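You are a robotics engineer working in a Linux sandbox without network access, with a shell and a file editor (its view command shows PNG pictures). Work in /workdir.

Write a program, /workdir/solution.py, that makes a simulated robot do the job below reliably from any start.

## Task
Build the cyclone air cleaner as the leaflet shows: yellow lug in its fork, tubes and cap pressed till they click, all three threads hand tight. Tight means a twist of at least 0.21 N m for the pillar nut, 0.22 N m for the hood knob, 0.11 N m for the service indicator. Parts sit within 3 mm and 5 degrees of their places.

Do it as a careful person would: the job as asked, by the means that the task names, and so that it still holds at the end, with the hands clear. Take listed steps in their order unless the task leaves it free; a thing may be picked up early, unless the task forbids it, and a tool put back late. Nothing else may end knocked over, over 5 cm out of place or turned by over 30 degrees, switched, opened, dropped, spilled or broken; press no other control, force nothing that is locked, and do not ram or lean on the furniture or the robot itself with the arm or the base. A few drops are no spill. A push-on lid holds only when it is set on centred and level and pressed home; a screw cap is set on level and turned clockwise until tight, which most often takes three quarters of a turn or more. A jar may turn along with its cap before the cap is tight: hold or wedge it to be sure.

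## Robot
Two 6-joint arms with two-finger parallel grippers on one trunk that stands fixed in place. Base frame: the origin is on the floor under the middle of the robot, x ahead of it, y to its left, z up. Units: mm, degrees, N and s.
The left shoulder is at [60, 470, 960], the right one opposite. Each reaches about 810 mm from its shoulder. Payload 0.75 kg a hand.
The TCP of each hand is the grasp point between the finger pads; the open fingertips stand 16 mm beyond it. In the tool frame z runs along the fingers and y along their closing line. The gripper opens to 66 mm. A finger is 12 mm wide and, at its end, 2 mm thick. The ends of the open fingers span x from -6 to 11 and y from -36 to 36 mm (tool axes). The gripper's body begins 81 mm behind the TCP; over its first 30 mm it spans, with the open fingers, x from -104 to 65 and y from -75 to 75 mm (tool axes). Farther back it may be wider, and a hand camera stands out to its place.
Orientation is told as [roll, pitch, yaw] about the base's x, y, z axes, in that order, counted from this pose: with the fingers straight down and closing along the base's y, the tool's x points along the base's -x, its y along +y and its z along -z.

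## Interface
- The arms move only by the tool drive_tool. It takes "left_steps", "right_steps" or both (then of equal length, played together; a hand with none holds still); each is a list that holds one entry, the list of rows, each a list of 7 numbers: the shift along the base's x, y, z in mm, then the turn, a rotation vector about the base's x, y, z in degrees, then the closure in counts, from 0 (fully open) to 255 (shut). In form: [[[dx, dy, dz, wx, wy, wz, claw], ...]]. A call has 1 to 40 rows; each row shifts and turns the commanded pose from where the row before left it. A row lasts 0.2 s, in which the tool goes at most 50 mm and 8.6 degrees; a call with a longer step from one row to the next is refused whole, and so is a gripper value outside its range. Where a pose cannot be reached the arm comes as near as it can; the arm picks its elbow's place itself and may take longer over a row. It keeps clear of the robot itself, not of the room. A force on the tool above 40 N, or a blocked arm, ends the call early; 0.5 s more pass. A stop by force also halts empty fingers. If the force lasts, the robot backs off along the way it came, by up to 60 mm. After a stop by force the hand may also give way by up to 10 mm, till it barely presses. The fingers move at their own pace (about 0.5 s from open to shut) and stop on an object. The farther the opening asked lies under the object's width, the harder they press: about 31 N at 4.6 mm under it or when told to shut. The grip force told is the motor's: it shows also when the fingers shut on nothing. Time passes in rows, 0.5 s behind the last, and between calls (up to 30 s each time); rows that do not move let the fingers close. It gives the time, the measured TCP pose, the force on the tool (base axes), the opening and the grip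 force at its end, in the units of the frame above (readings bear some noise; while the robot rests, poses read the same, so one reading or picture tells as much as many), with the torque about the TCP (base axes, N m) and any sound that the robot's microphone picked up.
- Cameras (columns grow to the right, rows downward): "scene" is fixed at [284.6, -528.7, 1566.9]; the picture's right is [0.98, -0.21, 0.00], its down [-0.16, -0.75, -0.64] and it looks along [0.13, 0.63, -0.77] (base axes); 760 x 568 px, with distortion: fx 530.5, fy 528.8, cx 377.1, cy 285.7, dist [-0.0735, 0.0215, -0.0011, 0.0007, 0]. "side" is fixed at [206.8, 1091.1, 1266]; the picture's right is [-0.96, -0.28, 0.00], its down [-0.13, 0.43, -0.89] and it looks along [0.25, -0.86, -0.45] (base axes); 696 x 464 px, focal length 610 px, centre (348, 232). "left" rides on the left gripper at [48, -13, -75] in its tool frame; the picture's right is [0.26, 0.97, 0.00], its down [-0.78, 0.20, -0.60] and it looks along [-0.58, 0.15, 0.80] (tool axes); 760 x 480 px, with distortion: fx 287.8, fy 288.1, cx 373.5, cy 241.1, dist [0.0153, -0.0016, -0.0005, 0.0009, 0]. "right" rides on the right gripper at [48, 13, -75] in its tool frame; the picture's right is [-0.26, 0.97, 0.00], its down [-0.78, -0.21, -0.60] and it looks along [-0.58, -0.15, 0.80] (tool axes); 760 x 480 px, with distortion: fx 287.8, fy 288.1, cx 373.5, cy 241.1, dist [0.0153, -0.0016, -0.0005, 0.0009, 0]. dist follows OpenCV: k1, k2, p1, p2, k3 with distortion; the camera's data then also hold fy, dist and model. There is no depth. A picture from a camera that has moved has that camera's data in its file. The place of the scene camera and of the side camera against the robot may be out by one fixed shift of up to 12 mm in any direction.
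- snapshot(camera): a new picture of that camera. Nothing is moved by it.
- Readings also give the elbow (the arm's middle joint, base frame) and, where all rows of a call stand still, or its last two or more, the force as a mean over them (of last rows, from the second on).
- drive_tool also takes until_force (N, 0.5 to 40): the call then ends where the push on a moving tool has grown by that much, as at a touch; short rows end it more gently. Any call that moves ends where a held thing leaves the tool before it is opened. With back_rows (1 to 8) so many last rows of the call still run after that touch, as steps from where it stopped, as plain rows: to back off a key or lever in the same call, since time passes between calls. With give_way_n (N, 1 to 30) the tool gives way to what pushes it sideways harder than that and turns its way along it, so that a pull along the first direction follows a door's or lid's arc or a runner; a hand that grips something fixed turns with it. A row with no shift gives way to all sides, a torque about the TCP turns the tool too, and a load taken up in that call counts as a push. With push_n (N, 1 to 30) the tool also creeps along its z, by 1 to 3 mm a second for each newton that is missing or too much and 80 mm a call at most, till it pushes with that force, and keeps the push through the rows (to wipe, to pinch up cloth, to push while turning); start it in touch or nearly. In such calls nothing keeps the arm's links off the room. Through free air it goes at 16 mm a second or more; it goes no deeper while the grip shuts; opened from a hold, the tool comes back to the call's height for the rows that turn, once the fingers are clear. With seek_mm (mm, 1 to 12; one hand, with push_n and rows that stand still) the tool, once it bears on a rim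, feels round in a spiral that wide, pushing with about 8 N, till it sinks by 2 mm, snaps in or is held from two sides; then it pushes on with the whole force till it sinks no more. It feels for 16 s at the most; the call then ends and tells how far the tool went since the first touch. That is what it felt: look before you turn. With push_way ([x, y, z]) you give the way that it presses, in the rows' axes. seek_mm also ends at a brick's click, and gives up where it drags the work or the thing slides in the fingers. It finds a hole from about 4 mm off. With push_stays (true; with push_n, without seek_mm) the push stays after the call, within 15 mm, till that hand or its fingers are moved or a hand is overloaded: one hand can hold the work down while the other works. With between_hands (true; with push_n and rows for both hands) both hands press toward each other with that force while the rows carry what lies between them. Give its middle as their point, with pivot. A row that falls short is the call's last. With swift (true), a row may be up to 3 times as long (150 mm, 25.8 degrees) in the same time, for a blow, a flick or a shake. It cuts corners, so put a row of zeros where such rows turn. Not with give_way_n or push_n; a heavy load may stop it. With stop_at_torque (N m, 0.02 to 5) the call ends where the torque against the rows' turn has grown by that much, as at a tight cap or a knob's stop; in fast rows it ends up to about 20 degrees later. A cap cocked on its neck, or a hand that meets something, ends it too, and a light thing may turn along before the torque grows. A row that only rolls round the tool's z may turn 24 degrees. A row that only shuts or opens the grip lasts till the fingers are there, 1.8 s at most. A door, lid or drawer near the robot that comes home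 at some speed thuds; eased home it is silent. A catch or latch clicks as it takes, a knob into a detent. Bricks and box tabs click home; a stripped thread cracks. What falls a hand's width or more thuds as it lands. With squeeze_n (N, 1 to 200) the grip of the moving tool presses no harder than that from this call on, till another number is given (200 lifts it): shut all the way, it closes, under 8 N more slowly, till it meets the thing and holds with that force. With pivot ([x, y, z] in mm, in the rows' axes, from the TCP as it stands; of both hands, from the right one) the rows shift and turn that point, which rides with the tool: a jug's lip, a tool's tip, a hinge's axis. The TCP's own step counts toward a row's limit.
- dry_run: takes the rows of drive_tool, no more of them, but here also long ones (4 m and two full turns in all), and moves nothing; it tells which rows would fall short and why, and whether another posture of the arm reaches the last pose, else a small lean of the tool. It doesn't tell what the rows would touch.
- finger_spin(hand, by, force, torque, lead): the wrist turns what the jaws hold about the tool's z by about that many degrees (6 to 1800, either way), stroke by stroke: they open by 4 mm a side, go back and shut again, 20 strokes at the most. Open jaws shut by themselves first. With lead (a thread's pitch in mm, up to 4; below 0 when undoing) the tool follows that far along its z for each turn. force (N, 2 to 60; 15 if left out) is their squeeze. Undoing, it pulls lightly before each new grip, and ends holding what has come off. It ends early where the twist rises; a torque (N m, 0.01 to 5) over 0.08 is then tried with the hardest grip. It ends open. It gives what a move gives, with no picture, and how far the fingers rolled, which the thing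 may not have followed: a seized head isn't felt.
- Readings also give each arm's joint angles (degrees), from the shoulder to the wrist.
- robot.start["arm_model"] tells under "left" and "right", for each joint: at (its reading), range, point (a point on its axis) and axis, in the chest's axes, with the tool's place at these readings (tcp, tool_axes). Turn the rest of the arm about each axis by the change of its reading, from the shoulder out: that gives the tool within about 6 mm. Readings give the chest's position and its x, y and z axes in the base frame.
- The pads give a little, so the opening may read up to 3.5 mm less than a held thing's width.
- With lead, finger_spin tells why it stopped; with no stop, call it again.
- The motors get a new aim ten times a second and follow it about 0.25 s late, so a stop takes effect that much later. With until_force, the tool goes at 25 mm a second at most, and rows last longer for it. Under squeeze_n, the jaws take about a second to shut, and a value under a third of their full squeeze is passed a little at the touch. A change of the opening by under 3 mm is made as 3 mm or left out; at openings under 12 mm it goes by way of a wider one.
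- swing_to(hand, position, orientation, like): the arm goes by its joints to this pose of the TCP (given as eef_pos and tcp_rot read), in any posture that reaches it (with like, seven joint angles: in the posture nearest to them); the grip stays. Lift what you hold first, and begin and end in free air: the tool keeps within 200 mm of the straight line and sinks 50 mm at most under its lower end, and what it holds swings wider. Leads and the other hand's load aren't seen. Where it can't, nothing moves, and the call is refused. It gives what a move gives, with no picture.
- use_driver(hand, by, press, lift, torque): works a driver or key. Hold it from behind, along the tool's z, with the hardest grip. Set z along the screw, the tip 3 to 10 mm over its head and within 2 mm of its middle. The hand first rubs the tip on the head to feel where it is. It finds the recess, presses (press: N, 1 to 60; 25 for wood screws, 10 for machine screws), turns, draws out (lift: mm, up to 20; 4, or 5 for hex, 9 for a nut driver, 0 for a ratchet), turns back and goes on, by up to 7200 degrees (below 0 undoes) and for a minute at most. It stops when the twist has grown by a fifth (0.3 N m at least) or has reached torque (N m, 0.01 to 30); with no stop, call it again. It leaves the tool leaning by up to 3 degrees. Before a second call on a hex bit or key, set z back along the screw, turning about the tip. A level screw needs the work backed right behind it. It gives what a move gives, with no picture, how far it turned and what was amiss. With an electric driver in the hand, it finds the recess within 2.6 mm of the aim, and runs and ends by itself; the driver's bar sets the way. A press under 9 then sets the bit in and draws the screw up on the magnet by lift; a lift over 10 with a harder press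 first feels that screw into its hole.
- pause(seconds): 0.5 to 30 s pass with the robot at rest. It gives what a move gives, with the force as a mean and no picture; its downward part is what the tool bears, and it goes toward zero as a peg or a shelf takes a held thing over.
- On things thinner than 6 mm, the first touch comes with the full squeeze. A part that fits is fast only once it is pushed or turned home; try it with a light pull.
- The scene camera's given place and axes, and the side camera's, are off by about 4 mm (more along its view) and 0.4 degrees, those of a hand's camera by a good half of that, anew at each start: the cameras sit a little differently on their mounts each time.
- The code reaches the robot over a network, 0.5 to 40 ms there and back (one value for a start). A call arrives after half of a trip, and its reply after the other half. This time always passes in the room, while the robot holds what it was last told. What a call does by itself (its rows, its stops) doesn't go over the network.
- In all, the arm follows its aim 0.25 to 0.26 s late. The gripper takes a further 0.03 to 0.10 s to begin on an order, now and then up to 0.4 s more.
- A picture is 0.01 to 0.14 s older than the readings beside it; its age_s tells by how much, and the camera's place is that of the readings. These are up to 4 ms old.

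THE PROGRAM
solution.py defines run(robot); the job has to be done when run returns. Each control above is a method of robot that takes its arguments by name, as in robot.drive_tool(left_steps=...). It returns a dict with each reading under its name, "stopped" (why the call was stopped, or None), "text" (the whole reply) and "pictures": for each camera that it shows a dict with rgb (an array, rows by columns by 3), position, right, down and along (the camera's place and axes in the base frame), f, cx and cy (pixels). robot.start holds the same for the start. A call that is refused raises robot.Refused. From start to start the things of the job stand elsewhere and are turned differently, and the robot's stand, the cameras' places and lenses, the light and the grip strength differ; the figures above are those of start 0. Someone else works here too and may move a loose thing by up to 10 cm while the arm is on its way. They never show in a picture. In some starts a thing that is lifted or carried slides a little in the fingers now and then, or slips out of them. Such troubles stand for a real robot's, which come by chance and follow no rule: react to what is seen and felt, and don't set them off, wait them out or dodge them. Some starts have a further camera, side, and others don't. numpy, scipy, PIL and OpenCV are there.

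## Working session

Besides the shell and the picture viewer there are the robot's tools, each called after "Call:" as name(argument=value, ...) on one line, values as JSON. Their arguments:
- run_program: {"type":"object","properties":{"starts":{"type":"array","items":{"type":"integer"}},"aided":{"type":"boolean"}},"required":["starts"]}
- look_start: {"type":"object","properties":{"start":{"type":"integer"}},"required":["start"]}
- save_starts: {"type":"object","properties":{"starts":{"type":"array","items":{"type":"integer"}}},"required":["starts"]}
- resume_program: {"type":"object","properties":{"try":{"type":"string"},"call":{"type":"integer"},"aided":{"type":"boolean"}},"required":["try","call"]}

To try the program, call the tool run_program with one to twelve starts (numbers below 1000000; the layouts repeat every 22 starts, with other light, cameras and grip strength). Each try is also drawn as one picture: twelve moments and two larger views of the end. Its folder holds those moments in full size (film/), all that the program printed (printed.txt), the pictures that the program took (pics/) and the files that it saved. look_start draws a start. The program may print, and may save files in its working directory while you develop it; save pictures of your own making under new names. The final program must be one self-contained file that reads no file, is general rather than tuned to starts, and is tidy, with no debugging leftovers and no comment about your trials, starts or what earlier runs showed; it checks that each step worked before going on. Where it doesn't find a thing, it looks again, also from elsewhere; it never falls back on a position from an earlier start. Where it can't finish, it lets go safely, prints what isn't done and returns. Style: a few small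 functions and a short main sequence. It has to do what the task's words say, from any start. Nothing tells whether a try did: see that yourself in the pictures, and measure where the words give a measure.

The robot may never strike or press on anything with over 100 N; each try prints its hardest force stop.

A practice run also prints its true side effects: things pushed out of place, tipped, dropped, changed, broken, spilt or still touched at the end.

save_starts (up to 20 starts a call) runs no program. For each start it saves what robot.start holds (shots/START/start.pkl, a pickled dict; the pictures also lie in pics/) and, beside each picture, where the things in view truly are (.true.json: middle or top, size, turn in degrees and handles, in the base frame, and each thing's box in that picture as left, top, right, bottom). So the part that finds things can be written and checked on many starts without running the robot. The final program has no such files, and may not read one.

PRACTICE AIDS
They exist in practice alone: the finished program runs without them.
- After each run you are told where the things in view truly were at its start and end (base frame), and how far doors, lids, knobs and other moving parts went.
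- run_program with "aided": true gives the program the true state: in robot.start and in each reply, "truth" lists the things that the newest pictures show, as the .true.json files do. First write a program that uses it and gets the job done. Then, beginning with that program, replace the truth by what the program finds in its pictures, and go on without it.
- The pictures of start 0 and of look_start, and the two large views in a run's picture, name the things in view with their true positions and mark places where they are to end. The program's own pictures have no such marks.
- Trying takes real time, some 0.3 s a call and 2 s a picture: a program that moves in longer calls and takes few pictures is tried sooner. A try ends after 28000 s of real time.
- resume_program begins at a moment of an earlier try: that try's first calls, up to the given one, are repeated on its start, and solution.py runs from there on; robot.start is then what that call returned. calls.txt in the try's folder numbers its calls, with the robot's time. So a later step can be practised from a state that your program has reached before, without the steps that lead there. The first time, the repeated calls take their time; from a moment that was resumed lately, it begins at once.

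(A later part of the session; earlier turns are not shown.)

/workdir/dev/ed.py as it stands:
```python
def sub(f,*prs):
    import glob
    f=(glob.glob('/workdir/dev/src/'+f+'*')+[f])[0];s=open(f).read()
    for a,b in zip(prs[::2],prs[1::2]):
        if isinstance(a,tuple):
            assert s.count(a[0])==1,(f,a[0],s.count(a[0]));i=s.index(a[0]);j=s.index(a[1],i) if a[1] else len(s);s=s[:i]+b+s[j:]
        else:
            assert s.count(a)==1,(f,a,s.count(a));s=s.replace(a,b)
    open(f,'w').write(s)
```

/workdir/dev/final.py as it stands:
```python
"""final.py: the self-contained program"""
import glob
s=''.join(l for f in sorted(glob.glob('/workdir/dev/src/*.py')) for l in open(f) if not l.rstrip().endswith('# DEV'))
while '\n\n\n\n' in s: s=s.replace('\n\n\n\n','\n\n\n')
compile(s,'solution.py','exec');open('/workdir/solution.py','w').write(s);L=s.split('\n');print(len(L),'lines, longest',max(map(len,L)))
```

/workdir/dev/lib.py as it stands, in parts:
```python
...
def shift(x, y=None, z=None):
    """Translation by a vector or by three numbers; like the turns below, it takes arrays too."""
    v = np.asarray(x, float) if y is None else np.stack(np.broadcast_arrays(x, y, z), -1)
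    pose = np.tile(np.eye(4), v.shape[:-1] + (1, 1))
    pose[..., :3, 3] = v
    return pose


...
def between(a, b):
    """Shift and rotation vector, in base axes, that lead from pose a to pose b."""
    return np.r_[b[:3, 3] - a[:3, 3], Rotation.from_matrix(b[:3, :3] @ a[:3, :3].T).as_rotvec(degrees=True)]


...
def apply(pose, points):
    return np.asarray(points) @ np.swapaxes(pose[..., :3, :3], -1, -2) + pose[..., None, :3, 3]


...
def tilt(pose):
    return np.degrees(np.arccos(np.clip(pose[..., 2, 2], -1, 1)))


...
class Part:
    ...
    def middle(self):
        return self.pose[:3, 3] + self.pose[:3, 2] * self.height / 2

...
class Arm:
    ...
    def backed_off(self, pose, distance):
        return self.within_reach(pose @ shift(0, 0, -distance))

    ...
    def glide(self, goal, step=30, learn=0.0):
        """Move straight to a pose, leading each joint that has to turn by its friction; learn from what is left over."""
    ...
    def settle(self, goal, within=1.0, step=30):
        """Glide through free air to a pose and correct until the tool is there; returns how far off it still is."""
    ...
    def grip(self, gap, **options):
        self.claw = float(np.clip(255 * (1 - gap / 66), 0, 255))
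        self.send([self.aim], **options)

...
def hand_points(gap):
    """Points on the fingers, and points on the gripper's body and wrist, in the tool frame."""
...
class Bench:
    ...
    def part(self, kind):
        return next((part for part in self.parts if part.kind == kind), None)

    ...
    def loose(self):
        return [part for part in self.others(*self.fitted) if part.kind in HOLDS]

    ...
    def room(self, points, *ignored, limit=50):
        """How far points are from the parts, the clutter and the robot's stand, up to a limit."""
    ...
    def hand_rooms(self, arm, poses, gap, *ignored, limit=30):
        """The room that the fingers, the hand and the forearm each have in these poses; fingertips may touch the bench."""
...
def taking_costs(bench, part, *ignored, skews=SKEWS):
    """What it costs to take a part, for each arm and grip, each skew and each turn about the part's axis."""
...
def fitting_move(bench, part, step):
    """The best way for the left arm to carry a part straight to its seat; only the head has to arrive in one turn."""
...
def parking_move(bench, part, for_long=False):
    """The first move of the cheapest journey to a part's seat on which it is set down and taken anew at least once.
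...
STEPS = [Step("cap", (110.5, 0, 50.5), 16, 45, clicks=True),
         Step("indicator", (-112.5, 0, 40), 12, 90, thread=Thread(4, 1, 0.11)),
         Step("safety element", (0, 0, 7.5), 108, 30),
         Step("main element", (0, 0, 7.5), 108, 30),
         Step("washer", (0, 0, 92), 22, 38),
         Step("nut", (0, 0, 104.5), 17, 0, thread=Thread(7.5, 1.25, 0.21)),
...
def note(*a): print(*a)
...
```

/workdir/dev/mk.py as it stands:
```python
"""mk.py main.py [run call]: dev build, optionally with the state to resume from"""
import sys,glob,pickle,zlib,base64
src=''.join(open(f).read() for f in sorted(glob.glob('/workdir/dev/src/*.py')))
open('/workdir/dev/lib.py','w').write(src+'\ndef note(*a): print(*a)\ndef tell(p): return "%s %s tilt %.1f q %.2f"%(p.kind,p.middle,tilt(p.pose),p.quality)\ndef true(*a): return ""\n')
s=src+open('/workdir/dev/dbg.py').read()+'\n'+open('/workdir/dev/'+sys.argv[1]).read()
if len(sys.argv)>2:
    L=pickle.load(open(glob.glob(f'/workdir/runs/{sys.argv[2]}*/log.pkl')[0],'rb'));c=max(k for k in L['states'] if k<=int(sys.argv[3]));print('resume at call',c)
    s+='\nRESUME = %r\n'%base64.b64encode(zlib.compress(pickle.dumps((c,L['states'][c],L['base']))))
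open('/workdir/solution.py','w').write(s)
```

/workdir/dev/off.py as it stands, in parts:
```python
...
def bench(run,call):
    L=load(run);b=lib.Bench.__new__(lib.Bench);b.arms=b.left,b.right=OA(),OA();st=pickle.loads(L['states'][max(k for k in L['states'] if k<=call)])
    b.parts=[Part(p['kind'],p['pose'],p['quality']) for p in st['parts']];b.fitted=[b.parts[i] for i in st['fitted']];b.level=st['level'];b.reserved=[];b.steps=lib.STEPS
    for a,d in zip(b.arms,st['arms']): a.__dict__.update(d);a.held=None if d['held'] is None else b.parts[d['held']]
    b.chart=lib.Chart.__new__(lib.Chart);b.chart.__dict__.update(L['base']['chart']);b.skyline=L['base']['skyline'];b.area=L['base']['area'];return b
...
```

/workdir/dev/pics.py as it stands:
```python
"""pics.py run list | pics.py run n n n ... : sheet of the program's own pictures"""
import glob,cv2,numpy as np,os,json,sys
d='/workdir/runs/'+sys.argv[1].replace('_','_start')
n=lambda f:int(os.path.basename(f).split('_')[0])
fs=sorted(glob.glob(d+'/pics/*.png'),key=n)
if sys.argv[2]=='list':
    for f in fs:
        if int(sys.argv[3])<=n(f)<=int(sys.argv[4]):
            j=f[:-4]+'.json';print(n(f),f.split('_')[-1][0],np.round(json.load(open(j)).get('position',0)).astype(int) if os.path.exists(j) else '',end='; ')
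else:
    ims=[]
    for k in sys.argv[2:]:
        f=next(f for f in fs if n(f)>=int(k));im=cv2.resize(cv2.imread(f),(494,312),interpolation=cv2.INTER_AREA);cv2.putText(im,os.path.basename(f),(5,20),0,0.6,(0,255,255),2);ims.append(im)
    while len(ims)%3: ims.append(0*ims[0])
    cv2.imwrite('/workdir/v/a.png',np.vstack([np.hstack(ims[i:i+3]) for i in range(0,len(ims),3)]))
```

```bash
cd /workdir/dev; export OMP_NUM_THREADS=1 OPENBLAS_NUM_THREADS=1; python pics.py 057_122 list 845 870; cat > t_122.py <<'E'
from off import *
b=bench('057_122',831)
np.set_printoptions(precision=1,suppress=True,linewidth=150)
for p in b.parts:
    if np.linalg.norm(p.middle[:2]-(326,-93))<200: print(p.kind,p.middle,'tilt %.0f'%lib.tilt(p.pose),p.pose[:3,2].round(2),p.quality)
t=min((p for p in b.loose() if p.kind=='tube'),key=lambda p:np.linalg.norm(p.middle[:2]-(326,-93)))
b.steps=lib.STEPS
step=next(s for s in lib.STEPS[len(b.fitted):] if s.kind=='tube')
m=lib.fitting_move(b,t,step);print(m.cost)
pose=t.pose@m.grip;print(pose)
for d in (0,5,10,15,20,26,35,50):
    print(d,b.hand_rooms(b.left,pose@lib.shift(0,0,-d),38,t))
for s in np.linspace(0,1,6):
    pass
print(lib.FINGER, b.level)
f=lib.apply(pose,lib.hand_points(38)[0]);r=b.room(f,t);k=np.argsort(r)[:6];print(f[k],r[k],lib.hand_points(38)[0][k])
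print(lib.taking_costs(b,t).min((1,2)))
d=lib.parking_move(b,t);print(d.cost,d.arm.name,lib.tilt(d.grip@lib.DOWN),d.skew)
E
python t_122.py
```

```text
845 l [394  82 902]; 857 l [555 378 918]; rack [ 416.5 -101.2  756.2] tilt 0 [0. 0. 1.] 0.6683919844395197
tube [326.5 -93.2 752.2] tilt 90 [0.6 0.8 0. ] 0.35149883846311303
17.065398822416963
[[  0.6   0.8  -0.2 331.8]
 [  0.6  -0.6  -0.5 -84.3]
 [ -0.5   0.2  -0.9 761.4]
 [  0.    0.    0.    1. ]]
0 [-2.2 20.7 30.  16.5 42.8]
5 [-0.3 24.9 30.  50.7 47. ]
10 [-0.7 29.2 30.  84.8 51.3]
15 [  2.9  30.   30.  118.9  55.6]
20 [  7.2  30.   30.  153.   59.8]
26 [ 12.3  30.   30.  194.   65. ]
35 [ 20.   30.   30.  255.4  72.6]
50 [ 25.7  30.   30.  357.8  85.4]
[[ 16.   -1.4   8.6   0.    2.5]
 [-40.  -15.   20.    5.   21. ]
 [-56.  -21.   27.    6.   30. ]
 [-81.  -22.   27.    0.   42. ]] 738.7419814980772
[[ 353.7  -97.7  752.1]
 [ 353.5  -91.4  756.8]
 [ 350.7  -95.2  751.4]
 [ 357.7  -94.9  757.8]
 [ 350.2 -100.1  747.3]
 [ 349.8 -101.6  755.3]] [-2.2  0.1  0.8  1.1  1.2  1.7] [[ 9.8 23.5 10. ]
 [11.2 20.2  3. ]
 [ 9.8 19.5 10. ]
 [11.2 25.8  3. ]
 [ 8.6 21.5 16. ]
 [ 3.5 23.5 10. ]]
[ inf  inf  inf  inf  inf  inf  inf  inf  inf 13.3  inf 12.3  inf 11.8 12.3 13.6 12.9 14.8 21.2 20.4  inf 33.8  inf  inf  inf  inf 12.5  inf  inf
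  inf  inf  inf  inf  inf  inf  inf 24.1  inf 19.5  inf 15.8 15.  11.7 14.3 12.1 16.4 13.8  inf 30.6  inf  inf  inf  9.5  9.2]
21.075279504237912 right 90.00000000000001 12
```

```bash
cd /workdir/dev; export OMP_NUM_THREADS=1 OPENBLAS_NUM_THREADS=1; cp -r src src_v3; cat > e1.py <<'E'
from ed import sub
sub('75','''        arm.settle(pose, 1.3, step=10)
    arm.grip(0, squeeze_n''','''        arm.settle(pose, 1.3, step=10)
    if norm((arm.pose - pose)[:3, 3]) > 8:
        note('  blocked', between(pose, arm.pose), arm.force)  # DEV
        part.misses += (pose, pose)
        back_out(arm)
        return False
    arm.grip(0, squeeze_n''',
'''def draw_back(arm, gap):
    arm.grip(max(gap, arm.gap + 8))
    arm.held, arm.load = None, 0
    arm.glide(arm.backed_off(arm.pose, 50), 15)
    arm.grip(66)
''','''def back_out(arm):
    arm.glide(arm.backed_off(arm.pose, 50), 15)
    arm.grip(66)


def draw_back(arm, gap):
    arm.grip(max(gap, arm.gap + 8))
    arm.held, arm.load = None, 0
    back_out(arm)
''',
'''"""Put the open fingers around a part, off centre if it is cramped, and shut them; tells whether they hold it."""''',
'''"""Put the fingers around a part, off centre if it is cramped, and shut them once there; tells whether they hold it."""''')
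E
python e1.py; cat job.py | head -40; python mk.py job.py 057_start122 827
```

```text
def main(b):
    if not b.fitted:
        persist(pull_closer, b); order_tubes(b); persist(gather, b)
    order_tubes(b)
    for number in range(len(b.fitted), UNTIL or len(STEPS)):
        note('=== STEP', STEPS[number].kind, b.left.robot.n, 'cpu %d' % time.process_time())
        if len(b.fitted) < number: return print('GAVE UP')
        if not persist(build, b, number): print('NOT DONE', STEPS[number].kind)
    for arm in b.arms: b.go_home(arm)
    note('DONE'); print('DONE')
UNTIL = None
resume at call 827
```

```bash
cd /workdir/dev; cat src/80_job.py
```

```text
# ---------------------------------------------------------------- fitting the parts

@dataclass
class Thread:
    """Its length, its pitch, and the twist that counts as tight (N m)."""
    length: float
    pitch: float
    tight: float


@dataclass
class Step:
    """A part's seat over the canister's foot, the height from which it is lowered into it, how far the hand may lean
    meanwhile, and the part by which the seat is found."""
    kind: str
    at: tuple
    above: float
    lean: float
    base: str = "canister"
    clicks: bool = False
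    thread: Thread = None

    def seat(self, bench):
        canister = bench.part("canister")
        base = next((part for part in bench.fitted if part.kind == self.base), canister).pose
        return shift(*base[:2, 3], canister.pose[2, 3]) @ turn("z", bearing(base[:, 0])) @ shift(self.at)


STEPS = [Step("cap", (110.5, 0, 50.5), 16, 45, clicks=True),
         Step("indicator", (-112.5, 0, 40), 12, 90, thread=Thread(4, 1, 0.11)),
         Step("safety element", (0, 0, 7.5), 108, 30),
         Step("main element", (0, 0, 7.5), 108, 30),
         Step("washer", (0, 0, 92), 22, 38),
         Step("nut", (0, 0, 104.5), 17, 0, thread=Thread(7.5, 1.25, 0.21)),
         Step("head", (0, 0, 78), 132, 30),
         *(Step("tube", (*at, 114), 18, 90, "head", clicks=True) for at in TUBE_HOLES),
         Step("hood", (0, 0, 155), 55, 30, "head"),
         Step("knob", (0, 0, 198.3), 17, 0, "hood", thread=Thread(7, 1.25, 0.22))]
# Where to try a part that catches on something: shifts in x and y, and a turn.
SEEK = [(0, 0, 0), (-0.7, 0.4, 2.5), (-1.5, 0, -2.5), (0, 1.5, 5), (0, -1.5, -5), (1.5, 0, 0),
        (-2, -2, -2.5), (-2, 2, 2.5), (2, 2, 7.5), (2, -2, -7.5), (-3.5, 0, 0), (3.5, 0, 0), (0, 3.5, 0), (0, -3.5, 0)]


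def order_tubes(bench):
    """Fill the head's holes from the farthest to the nearest, so that the hand need not reach over fitted tubes."""
    eye = apply(inv(bench.part("canister").pose), shoulder(bench.left.side))[0]
    bench.steps = sorted(STEPS, key=lambda step: (list(HOLDS).index(step.kind), -norm(step.at - eye)))


def lower(arm, goal, above):
    """Lower the held part until something bears it; returns its height over the goal."""
    arm.settle(shift(above * UP) @ goal @ inv(arm.grasp))
    for wanted in np.arange(above - 4, -13, -4):
        went = arm.glide(shift(wanted * UP) @ goal @ inv(arm.grasp), 4)
        height = (arm.pose @ arm.grasp - goal)[2, 3]
        if not went or (arm.force[2] > 6.5 and height > wanted + 1.5) or (wanted < -2 and height > wanted + 3):
            break
    note('  lowered', between(goal, arm.pose @ arm.grasp), 'wanted %.0f' % wanted, arm.force, arm.gap)  # DEV
    if height < -5:
        raise Trouble(f"the {arm.held.kind} missed its seat")
    return height


def press_home(arm):
    """Press down harder and harder; tells whether it clicked."""
    height = arm.pose[2, 3]
    for force in range(14, 57, 6):
        if "snap" in arm.heard or arm.force[2] > 31 or arm.pose[2, 3] < height - 5:
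            break
        arm.press(force)
    note('  pressed', force, arm.force, '%.1f' % (arm.pose[2, 3] - height), arm.heard)  # DEV
    arm.swing(arm.q)
    return "snap" in arm.heard


def poke(bench, part):
    """Press a part home with the tips of the shut fingers; tells whether it clicked."""
    arm = bench.left
    poses = shift(part.pose[:3, 3] + part.height * UP) @ SPINS @ DOWN @ shift(-PAD[0], 0, -FINGER[0, 0])
    pose = poses[pose_cost(bench, arm, poses, 0, part).argmin()]
    arm.grip(0)
    bench.travel(arm, shift(30 * UP) @ pose)
    arm.settle(shift(6 * UP) @ pose)
    for depth in (3, 7, 11):
        if arm.force[2] < 5:
            arm.glide(shift(-depth * UP) @ pose, 3)
    clicked = press_home(arm)
    arm.glide(shift(40 * UP) @ pose, 10)
    arm.grip(66)
    return clicked


def catches(arm):
    """Give the held part a first turn, and tell by a light pull whether its thread has caught."""
    arm.roll(min(arm.q[5] + 160, 240))
    height = arm.pose[2, 3]
    arm.press(-14)
    caught = arm.pose[2, 3] < height + 2.5
    note('  catch %.1f' % (arm.pose[2, 3] - height), arm.force)  # DEV
    arm.swing(arm.q)
    return caught


def has_gone_in(bench, step, height):
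    """Whether the lowered part is down in its seat: the head with its lug in the fork, a nut with its thread caught.

    The fingertips may keep the washer a little over its seat; level and well down the stud, it slides the rest.
    """
    arm = bench.left
    if step.kind == "washer" and 3.5 < height < 10:
        return check_hand(bench, arm, arm.look()) > 0.3 and (arm.held.pose - step.seat(bench))[2, 3] < 10
    if height > (5.5 if step.thread or step.kind == "tube" else 3.5):
        return False
    if step.kind == "head":
        check_hand(bench, arm, arm.look())
        return abs(between(step.seat(bench), arm.held.pose)[5]) < 8
    return step.lean > 0 or catches(arm)


def insert(bench, step, goal):
    """Carry the held part to its seat and set it in; where it catches on something, try a little to the side."""
    arm, base, above, doubts = bench.left, bench.part(step.base), step.above, 0
    goal = inv(step.seat(bench)) @ goal
    view = bring(bench, arm, shift(above * UP) @ step.seat(bench) @ goal)
    for tries, quality in ((SEEK[:6], 0.42), (SEEK, 0.25)):
        bench.follow(base, [view], quality)
        for x, y, yaw in tries:
            height = lower(arm, shift(x, y, 0) @ step.seat(bench) @ goal @ turn("z", yaw), above)
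            if has_gone_in(bench, step, height):
                return
            above = min(height + 6, step.above + 10)
            arm.glide(shift(6 * UP) @ arm.pose)
            doubts += check_hand(bench, arm, arm.look()) < 0.25 or arm.gap < 12
            if doubts > 3:
                raise Trouble(f"the {step.kind} has shifted in the fingers")
    raise Trouble(f"the {step.kind} does not go in")


def regrip(bench, part):
    """Wind the wrist back over a part on its thread, look where exactly it is, and grip it without leaning on it."""
    arm, grip = bench.left, shift(UP) @ pinch(part.kind, 0)
    grip = SPINS[abs(inverse(arm.side, part.pose @ SPINS @ grip)[0][:, 5] - 155).argmin()] @ grip
    arm.grip(opening(part, grip) + 4)
    if norm(arm.pose[:3, 3] - (part.pose @ grip)[:3, 3]) > 15:
        bench.travel(arm, shift(45 * UP) @ part.pose @ grip)
    arm.swing(inverse(arm.side, shift(7 * UP) @ part.pose @ grip)[0])
    if not bench.follow(part, [arm.look()], 0.2):
        raise Trouble(f"the {part.kind} is not under the hand")
    arm.settle(part.pose @ grip, 1.3, 10)
    arm.grip(0, squeeze_n=200)
    if abs(arm.gap - grip_width(part, grip)) > 6:
        raise Trouble(f"the {part.kind} is not between the fingers")
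    arm.swing(arm.q)


def is_tight(twists, thread):
    """Whether the last twists show a firm stop, or a lasting one that has taken well over the twist asked for."""
    return twists[-1] > 0.4 or (min(twists[-8:]) > 0.12 and max(twists[-8:]) > thread.tight + 0.08)


def screw(bench, part, step):
    """Turn a part clockwise, stroke by stroke, until it stands still under more than the twist that is asked for."""
    arm, thread, twists = bench.left, step.thread, [0]
    for _ in range(22):
        regrip(bench, part)
        wound, first = arm.q[5], len(twists)
        while arm.q[5] > -140 and sum(twist > 0.12 for twist in twists[first:]) < 10:
            if not arm.roll(8 if max(twists[-2:]) > 0.1 else 24):
                break
            twists.append(arm.twist)
            if is_tight(twists, thread):
                note('  tight', *['%d' % (100 * t) for t in twists[first:]], arm.force, arm.gap, arm.heard)  # DEV
                part.pose[2, 3] = step.seat(bench)[2, 3] - thread.length
                return draw_back(arm, HOLDS[part.kind].width + 15)
        note('  stroke', *['%d' % (100 * t) for t in twists[first:]], arm.force, arm.gap, arm.heard, true(part.kind, part.middle))  # DEV
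        sunk = thread.pitch * (wound - arm.q[5]) / 360
        part.pose[2, 3] = max(part.pose[2, 3] - sunk, step.seat(bench)[2, 3] - thread.length)
    raise Trouble(f"the {part.kind} does not get tight")


def has_clicked(bench, step):
    return step.clicks and "snap" in bench.left.heard


def is_seated(bench, part, step):
    """Look at the assembly, and tell whether the part sits in its place, as far down its thread as it was turned."""
    sunk = np.clip((step.seat(bench) - part.pose)[2, 3], 0, step.thread.length if step.thread else 0)
    believed, part.pose = part.pose, shift(-sunk * UP) @ step.seat(bench)
    for count in (2, 4):
        views, others = bench.look_at(part, count, 180 + part.size, bench.left), bench.others(part)
        bench.follow(bench.part(step.base), views, 0.25)
        part.pose = shift(-sunk * UP) @ step.seat(bench)
        guesses = [rightly_turned(part, views, others)]
        if step.clicks and not has_clicked(bench, step):
            guesses += look_alikes(Part(part.kind, shift(12 * UP) @ part.pose))
        seen = max((fit(guess, views, others, (4, 4, 1, 0.3, 0.3, 4), reaches=(5, 3, 2, 1)) for guess in guesses),
                   key=lambda fitted: fitted.quality)
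        off = between(part.pose, seen.pose)
        note('SEATED?', tell(seen), off, true(part.kind, seen.middle))  # DEV
        if seen.quality > 0.25 and norm(off[:2]) < 8 and off[2] < 4 and abs(off[5]) < 8:
            part.pose, part.quality = moved(part.pose, off * [1, 1, 0, 0, 0, 1]), seen.quality
            return True
    if not has_clicked(bench, step):
        part.pose, part.quality = (seen.pose, seen.quality) if seen.quality > 0.45 else (believed, 0)
    return has_clicked(bench, step)


def place(bench, step):
    """Fetch a part and set it in. If it won't go in, its seat may have moved; if it slips, it may be in all the same."""
    arm, move = bench.left, fetch(bench, step)
    arm.heard = ""
    try:
        insert(bench, step, move.goal)
        if step.clicks:
            press_home(arm)
        let_go(arm)
    except Trouble as trouble:
        if arm.held:
            bench.part(step.base).quality = 0
        if arm.held or norm((move.part.pose - step.seat(bench))[:2, 3]) > 30:
            raise
        print(f"Looking: {trouble}.")
    bench.fitted.append(move.part)


def fasten(bench, part, step):
    """Press a part in its place till it clicks, or screw it tight."""
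    if step.clicks and not has_clicked(bench, step) and not poke(bench, part):
        raise Trouble(f"the {step.kind} has not clicked")
    if step.thread:
        screw(bench, part, step)
        if not is_seated(bench, part, step):
            raise Trouble(f"the {step.kind} is not screwed down")


def build(bench, number):
    """Do a step of the leaflet, going on from where an earlier attempt has left its part."""
    step = bench.steps[number]
    if len(bench.fitted) == number:
        place(bench, step)
    part = bench.fitted[number]
    if not is_seated(bench, part, step):
        bench.fitted.remove(part)
        raise Trouble(f"the {step.kind} is not in its place")
    fasten(bench, part, step)


def free_hands(bench):
    for arm in bench.arms:
        if arm.held:
            put_aside(bench, arm)
        elif arm.claw:
            draw_back(arm, arm.gap + 12)


def persist(action, bench, *arguments):
    """Do something; after trouble, free the hands, find what was lost and try again. Tells whether it got done."""
    for _ in range(7):
        try:
            free_hands(bench)
            for part in bench.parts:
                if not part.quality:
                    bench.search(part)
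            action(bench, *arguments)
            return True
        except Trouble as trouble:
            print(f"Trouble: {trouble}.")
            note('TROUBLE', trouble)  # DEV
    return False


def run(robot):
    bench, undone = Bench(robot), []
    bench.survey()
    persist(pull_closer, bench)
    order_tubes(bench)
    persist(gather, bench)
    for number, step in enumerate(bench.steps):
        if len(bench.fitted) < number or not persist(build, bench, number):
            undone.append(step.kind)
    with suppress(Trouble):
        free_hands(bench)
    for arm in bench.arms:
        with suppress(Trouble):
            bench.go_home(arm)
    print(f"Not done: {', '.join(undone)}." if undone else "The air cleaner is built.")
```

Call:
resume_program(try="057_start122", call=827, aided=true)

```text
start 122: the program ran to its end; ended at 1654 s after 511 calls; force stops 0; side effects: none; picture: runs/058_start122/film.png
truly, at the start (base frame, mm): cleaner canister middle [567.0, 196.0, 794.0], turned 101.0 degrees; safety element middle [367.0, 411.0, 769.0], turned -49.0 degrees; main element middle [431.0, 537.0, 782.0], turned -25.0 degrees; sealing washer middle [383.0, -150.0, 768.0], turned -90.0 degrees; cyclone head middle [602.0, 481.0, 786.0], turned 14.0 degrees; rain hood middle [593.0, -76.0, 758.0], turned -90.0 degrees; pillar nut middle [447.0, -150.0, 803.0], turned -90.0 degrees; hood knob middle [513.0, -270.0, 751.0], turned 137.0 degrees; service indicator middle [446.0, -294.0, 754.0], turned 165.0 degrees; transit cap middle [527.0, -213.0, 747.0], turned -161.0 degrees; swirl tube middle [375.0, 116.0, 752.0], turned 43.0 degrees; swirl tube middle [325.0, -93.0, 753.0], turned -38.0 degrees; swirl tube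 middle [386.0, -284.0, 752.0], turned 87.0 degrees; swirl tube middle [419.0, 208.0, 752.0], turned 32.0 degrees; swirl tube middle [603.0, -215.0, 752.0], turned 141.0 degrees; swirl tube middle [388.0, 71.0, 752.0], turned 70.0 degrees
truly, at the end (base frame, mm): cleaner canister middle [499.0, 259.0, 794.0], turned 102.0 degrees; safety element middle [497.0, 259.0, 777.0], turned -69.0 degrees; main element middle [497.0, 259.0, 790.0], turned -63.0 degrees; sealing washer middle [496.0, 259.0, 834.0], turned -98.0 degrees; cyclone head middle [501.0, 260.0, 864.0], turned 102.0 degrees; rain hood middle [497.0, 258.0, 914.0], turned -110.0 degrees; pillar nut middle [496.0, 259.0, 890.0], turned -143.0 degrees; hood knob middle [496.0, 259.0, 943.0], turned 53.0 degrees; service indicator middle [519.0, 148.0, 799.0], turned -150.0 degrees; transit cap middle [474.0, 366.0, 798.0], turned 21.0 degrees; swirl tube middle [506.0, 213.0, 877.0], turned -105.0 degrees; swirl tube middle [462.0, 227.0, 877.0], turned -100.0 degrees; swirl tube middle [487.0, 305.0, 877.0], turned 119.0 degrees; swirl tube middle [541.0, 244.0, 877.0], turned 85.0 degrees; swirl tube middle [452.0, 273.0, 877.0], turned 3.0 degrees; swirl tube middle [532.0, 290.0, 877.0], turned 11.0 degrees
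DONE
```

```bash
cd /workdir/dev; grep -v "^   #" ../runs/058_start122/trace.txt | head -24 | cut -c1-200
```

```text
=== STEP tube 827 cpu 1
FETCH tube [326.5 -93.2 752.2] tilt 90.0 yaw 60.9 q 0.35 cost 14.4 lean 52
  flips 0.53 0.31 0.30
  hover q 0.53 [ 0.9 -1.2  0.7] TRUE tube [325.0, -93.0, 753.0] yaw -38.0 tilt 90
  blocked [ 8.6  2.4 10.1 -0.7 -0.1  0.8] [-5.8 14.3 13.2]
SEARCH tube [326.3 -93.6 752.3] tilt 90.4 yaw -116.4 q 0.39 TRUE tube [325.0, -93.0, 753.0] yaw -38.0 tilt 90
FETCH tube [326.3 -93.6 752.3] tilt 90.4 yaw -116.4 q 0.39 cost 14.4 lean 60
  flips 0.54 0.30 0.28
  hover q 0.54 [ 0.1 -1.  -1.5] TRUE tube [325.0, -93.0, 753.0] yaw -38.0 tilt 90
  blocked [ 9.3 -0.2 13.  -1.  -0.2  0.6] [-7.6 19.2 18.7]
SEARCH tube [326.4 -98.1 752.2] tilt 90.0 yaw -149.3 q 0.40 TRUE tube [326.0, -97.0, 752.0] yaw -41.0 tilt 90
FETCH tube [326.4 -98.1 752.2] tilt 90.0 yaw -149.3 q 0.40 cost 18.4 lean 75
  flips 0.56 0.24 0.29
  hover q 0.56 [ 1.6 -0.4  0. ] TRUE tube [326.0, -97.0, 752.0] yaw -41.0 tilt 90
  gap 24.4 grasp off [-0.7  4.   0.7 -0.1  0.1 -0.2]
  inland [72.8 61.1 50. ] gain 77
in hand q 0.36 0.67 [ 2.8  0.4 -0.3  0.   0.4  0.1] [ 3.8  0.7 -2.1 -0.   0.7 -0.1] tube [469.2 223.1 931.7] tilt 1.4 yaw 61.5 q 0.67 TRUE tube [466.0, 225.0, 933.0] yaw -100.0 tilt 2
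  flip in hand 0.67 0.28
  follow head q 0.43 [-0.8 -0.9  0.7]
  lowered [ 1.   0.3  1.5  0.7 -0.4 -0.2] wanted -2 [-3.3  2.7  7.4] 24.4
  pressed 32 [-1.6  1.7 17.3] -1.2 snap
  follow head q 0.52 [ 1.8  1.8 -0.2]
SEATED? tube [469.3 226.  876.2] tilt 0.1 yaw 102.2 q 0.59 [-0.8 -0.5  0.4 -0.1 -0.1  0. ] TRUE tube [466.0, 227.0, 877.0] yaw -100.0 tilt 0
=== STEP tube 922 cpu 69
```

```bash
cd /workdir/dev; export OMP_NUM_THREADS=1 OPENBLAS_NUM_THREADS=1; python final.py; cp ../solution.py final_v4.py; cd ..; wc -l solution.py; awk 'length>125' solution.py | wc -l; grep -n -i -E "DEV|note\(|true\(|truth|open\(|pickle|trial|start [0-9]" solution.py | head; python -m pyflakes solution.py 2>&1 | head; python - <<'E'
import ast,re,collections
s=open('/workdir/solution.py').read();t=ast.parse(s)
names=[n.name for n in ast.walk(t) if isinstance(n,(ast.FunctionDef,ast.ClassDef))]
for n in t.body:
    if isinstance(n,ast.Assign):
        names+=[x.id for tt in n.targets for x in ast.walk(tt) if isinstance(x,ast.Name)]
    if isinstance(n,(ast.Import,ast.ImportFrom)): names+=[a.asname or a.name for a in n.names]
print('unused',[n for n in names if len(re.findall(r'\b'+re.escape(n)+r'\b',s))<2])
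for f in ast.walk(t):
    if isinstance(f,ast.FunctionDef):
        st={x.id for x in ast.walk(f) if isinstance(x,ast.Name) and isinstance(x.ctx,ast.Store)}|{a.arg for a in f.args.args}
        ld={x.id for x in ast.walk(f) if isinstance(x,ast.Name) and isinstance(x.ctx,ast.Load)}
        if st-ld-{'_','self'}: print(f.name,st-ld-{'_','self'})
E
head -30 solution.py
```

```text
2000 lines, longest 125
1999 solution.py
0
python3.13: No module named pyflakes
unused []
"""Builds the cyclone air cleaner: survey the bench, then fetch, fit and check each part in the leaflet's order.

Lengths are in mm, angles in degrees, and poses are 4x4 matrices in the base frame.
"""
import itertools
from contextlib import contextmanager, suppress
from dataclasses import dataclass, field
from functools import cache, cached_property

import cv2
import numpy as np
from numpy.linalg import inv, norm
from scipy.spatial.transform import Rotation

UP = np.array([0.0, 0.0, 1.0])


class Trouble(Exception):
    """A step did not go as it should."""


# ---------------------------------------------------------------- poses

def shift(x, y=None, z=None):
    """Translation by a vector or by three numbers; like the turns below, it takes arrays too."""
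    v = np.asarray(x, float) if y is None else np.stack(np.broadcast_arrays(x, y, z), -1)
    pose = np.tile(np.eye(4), v.shape[:-1] + (1, 1))
    pose[..., :3, 3] = v
    return pose
```

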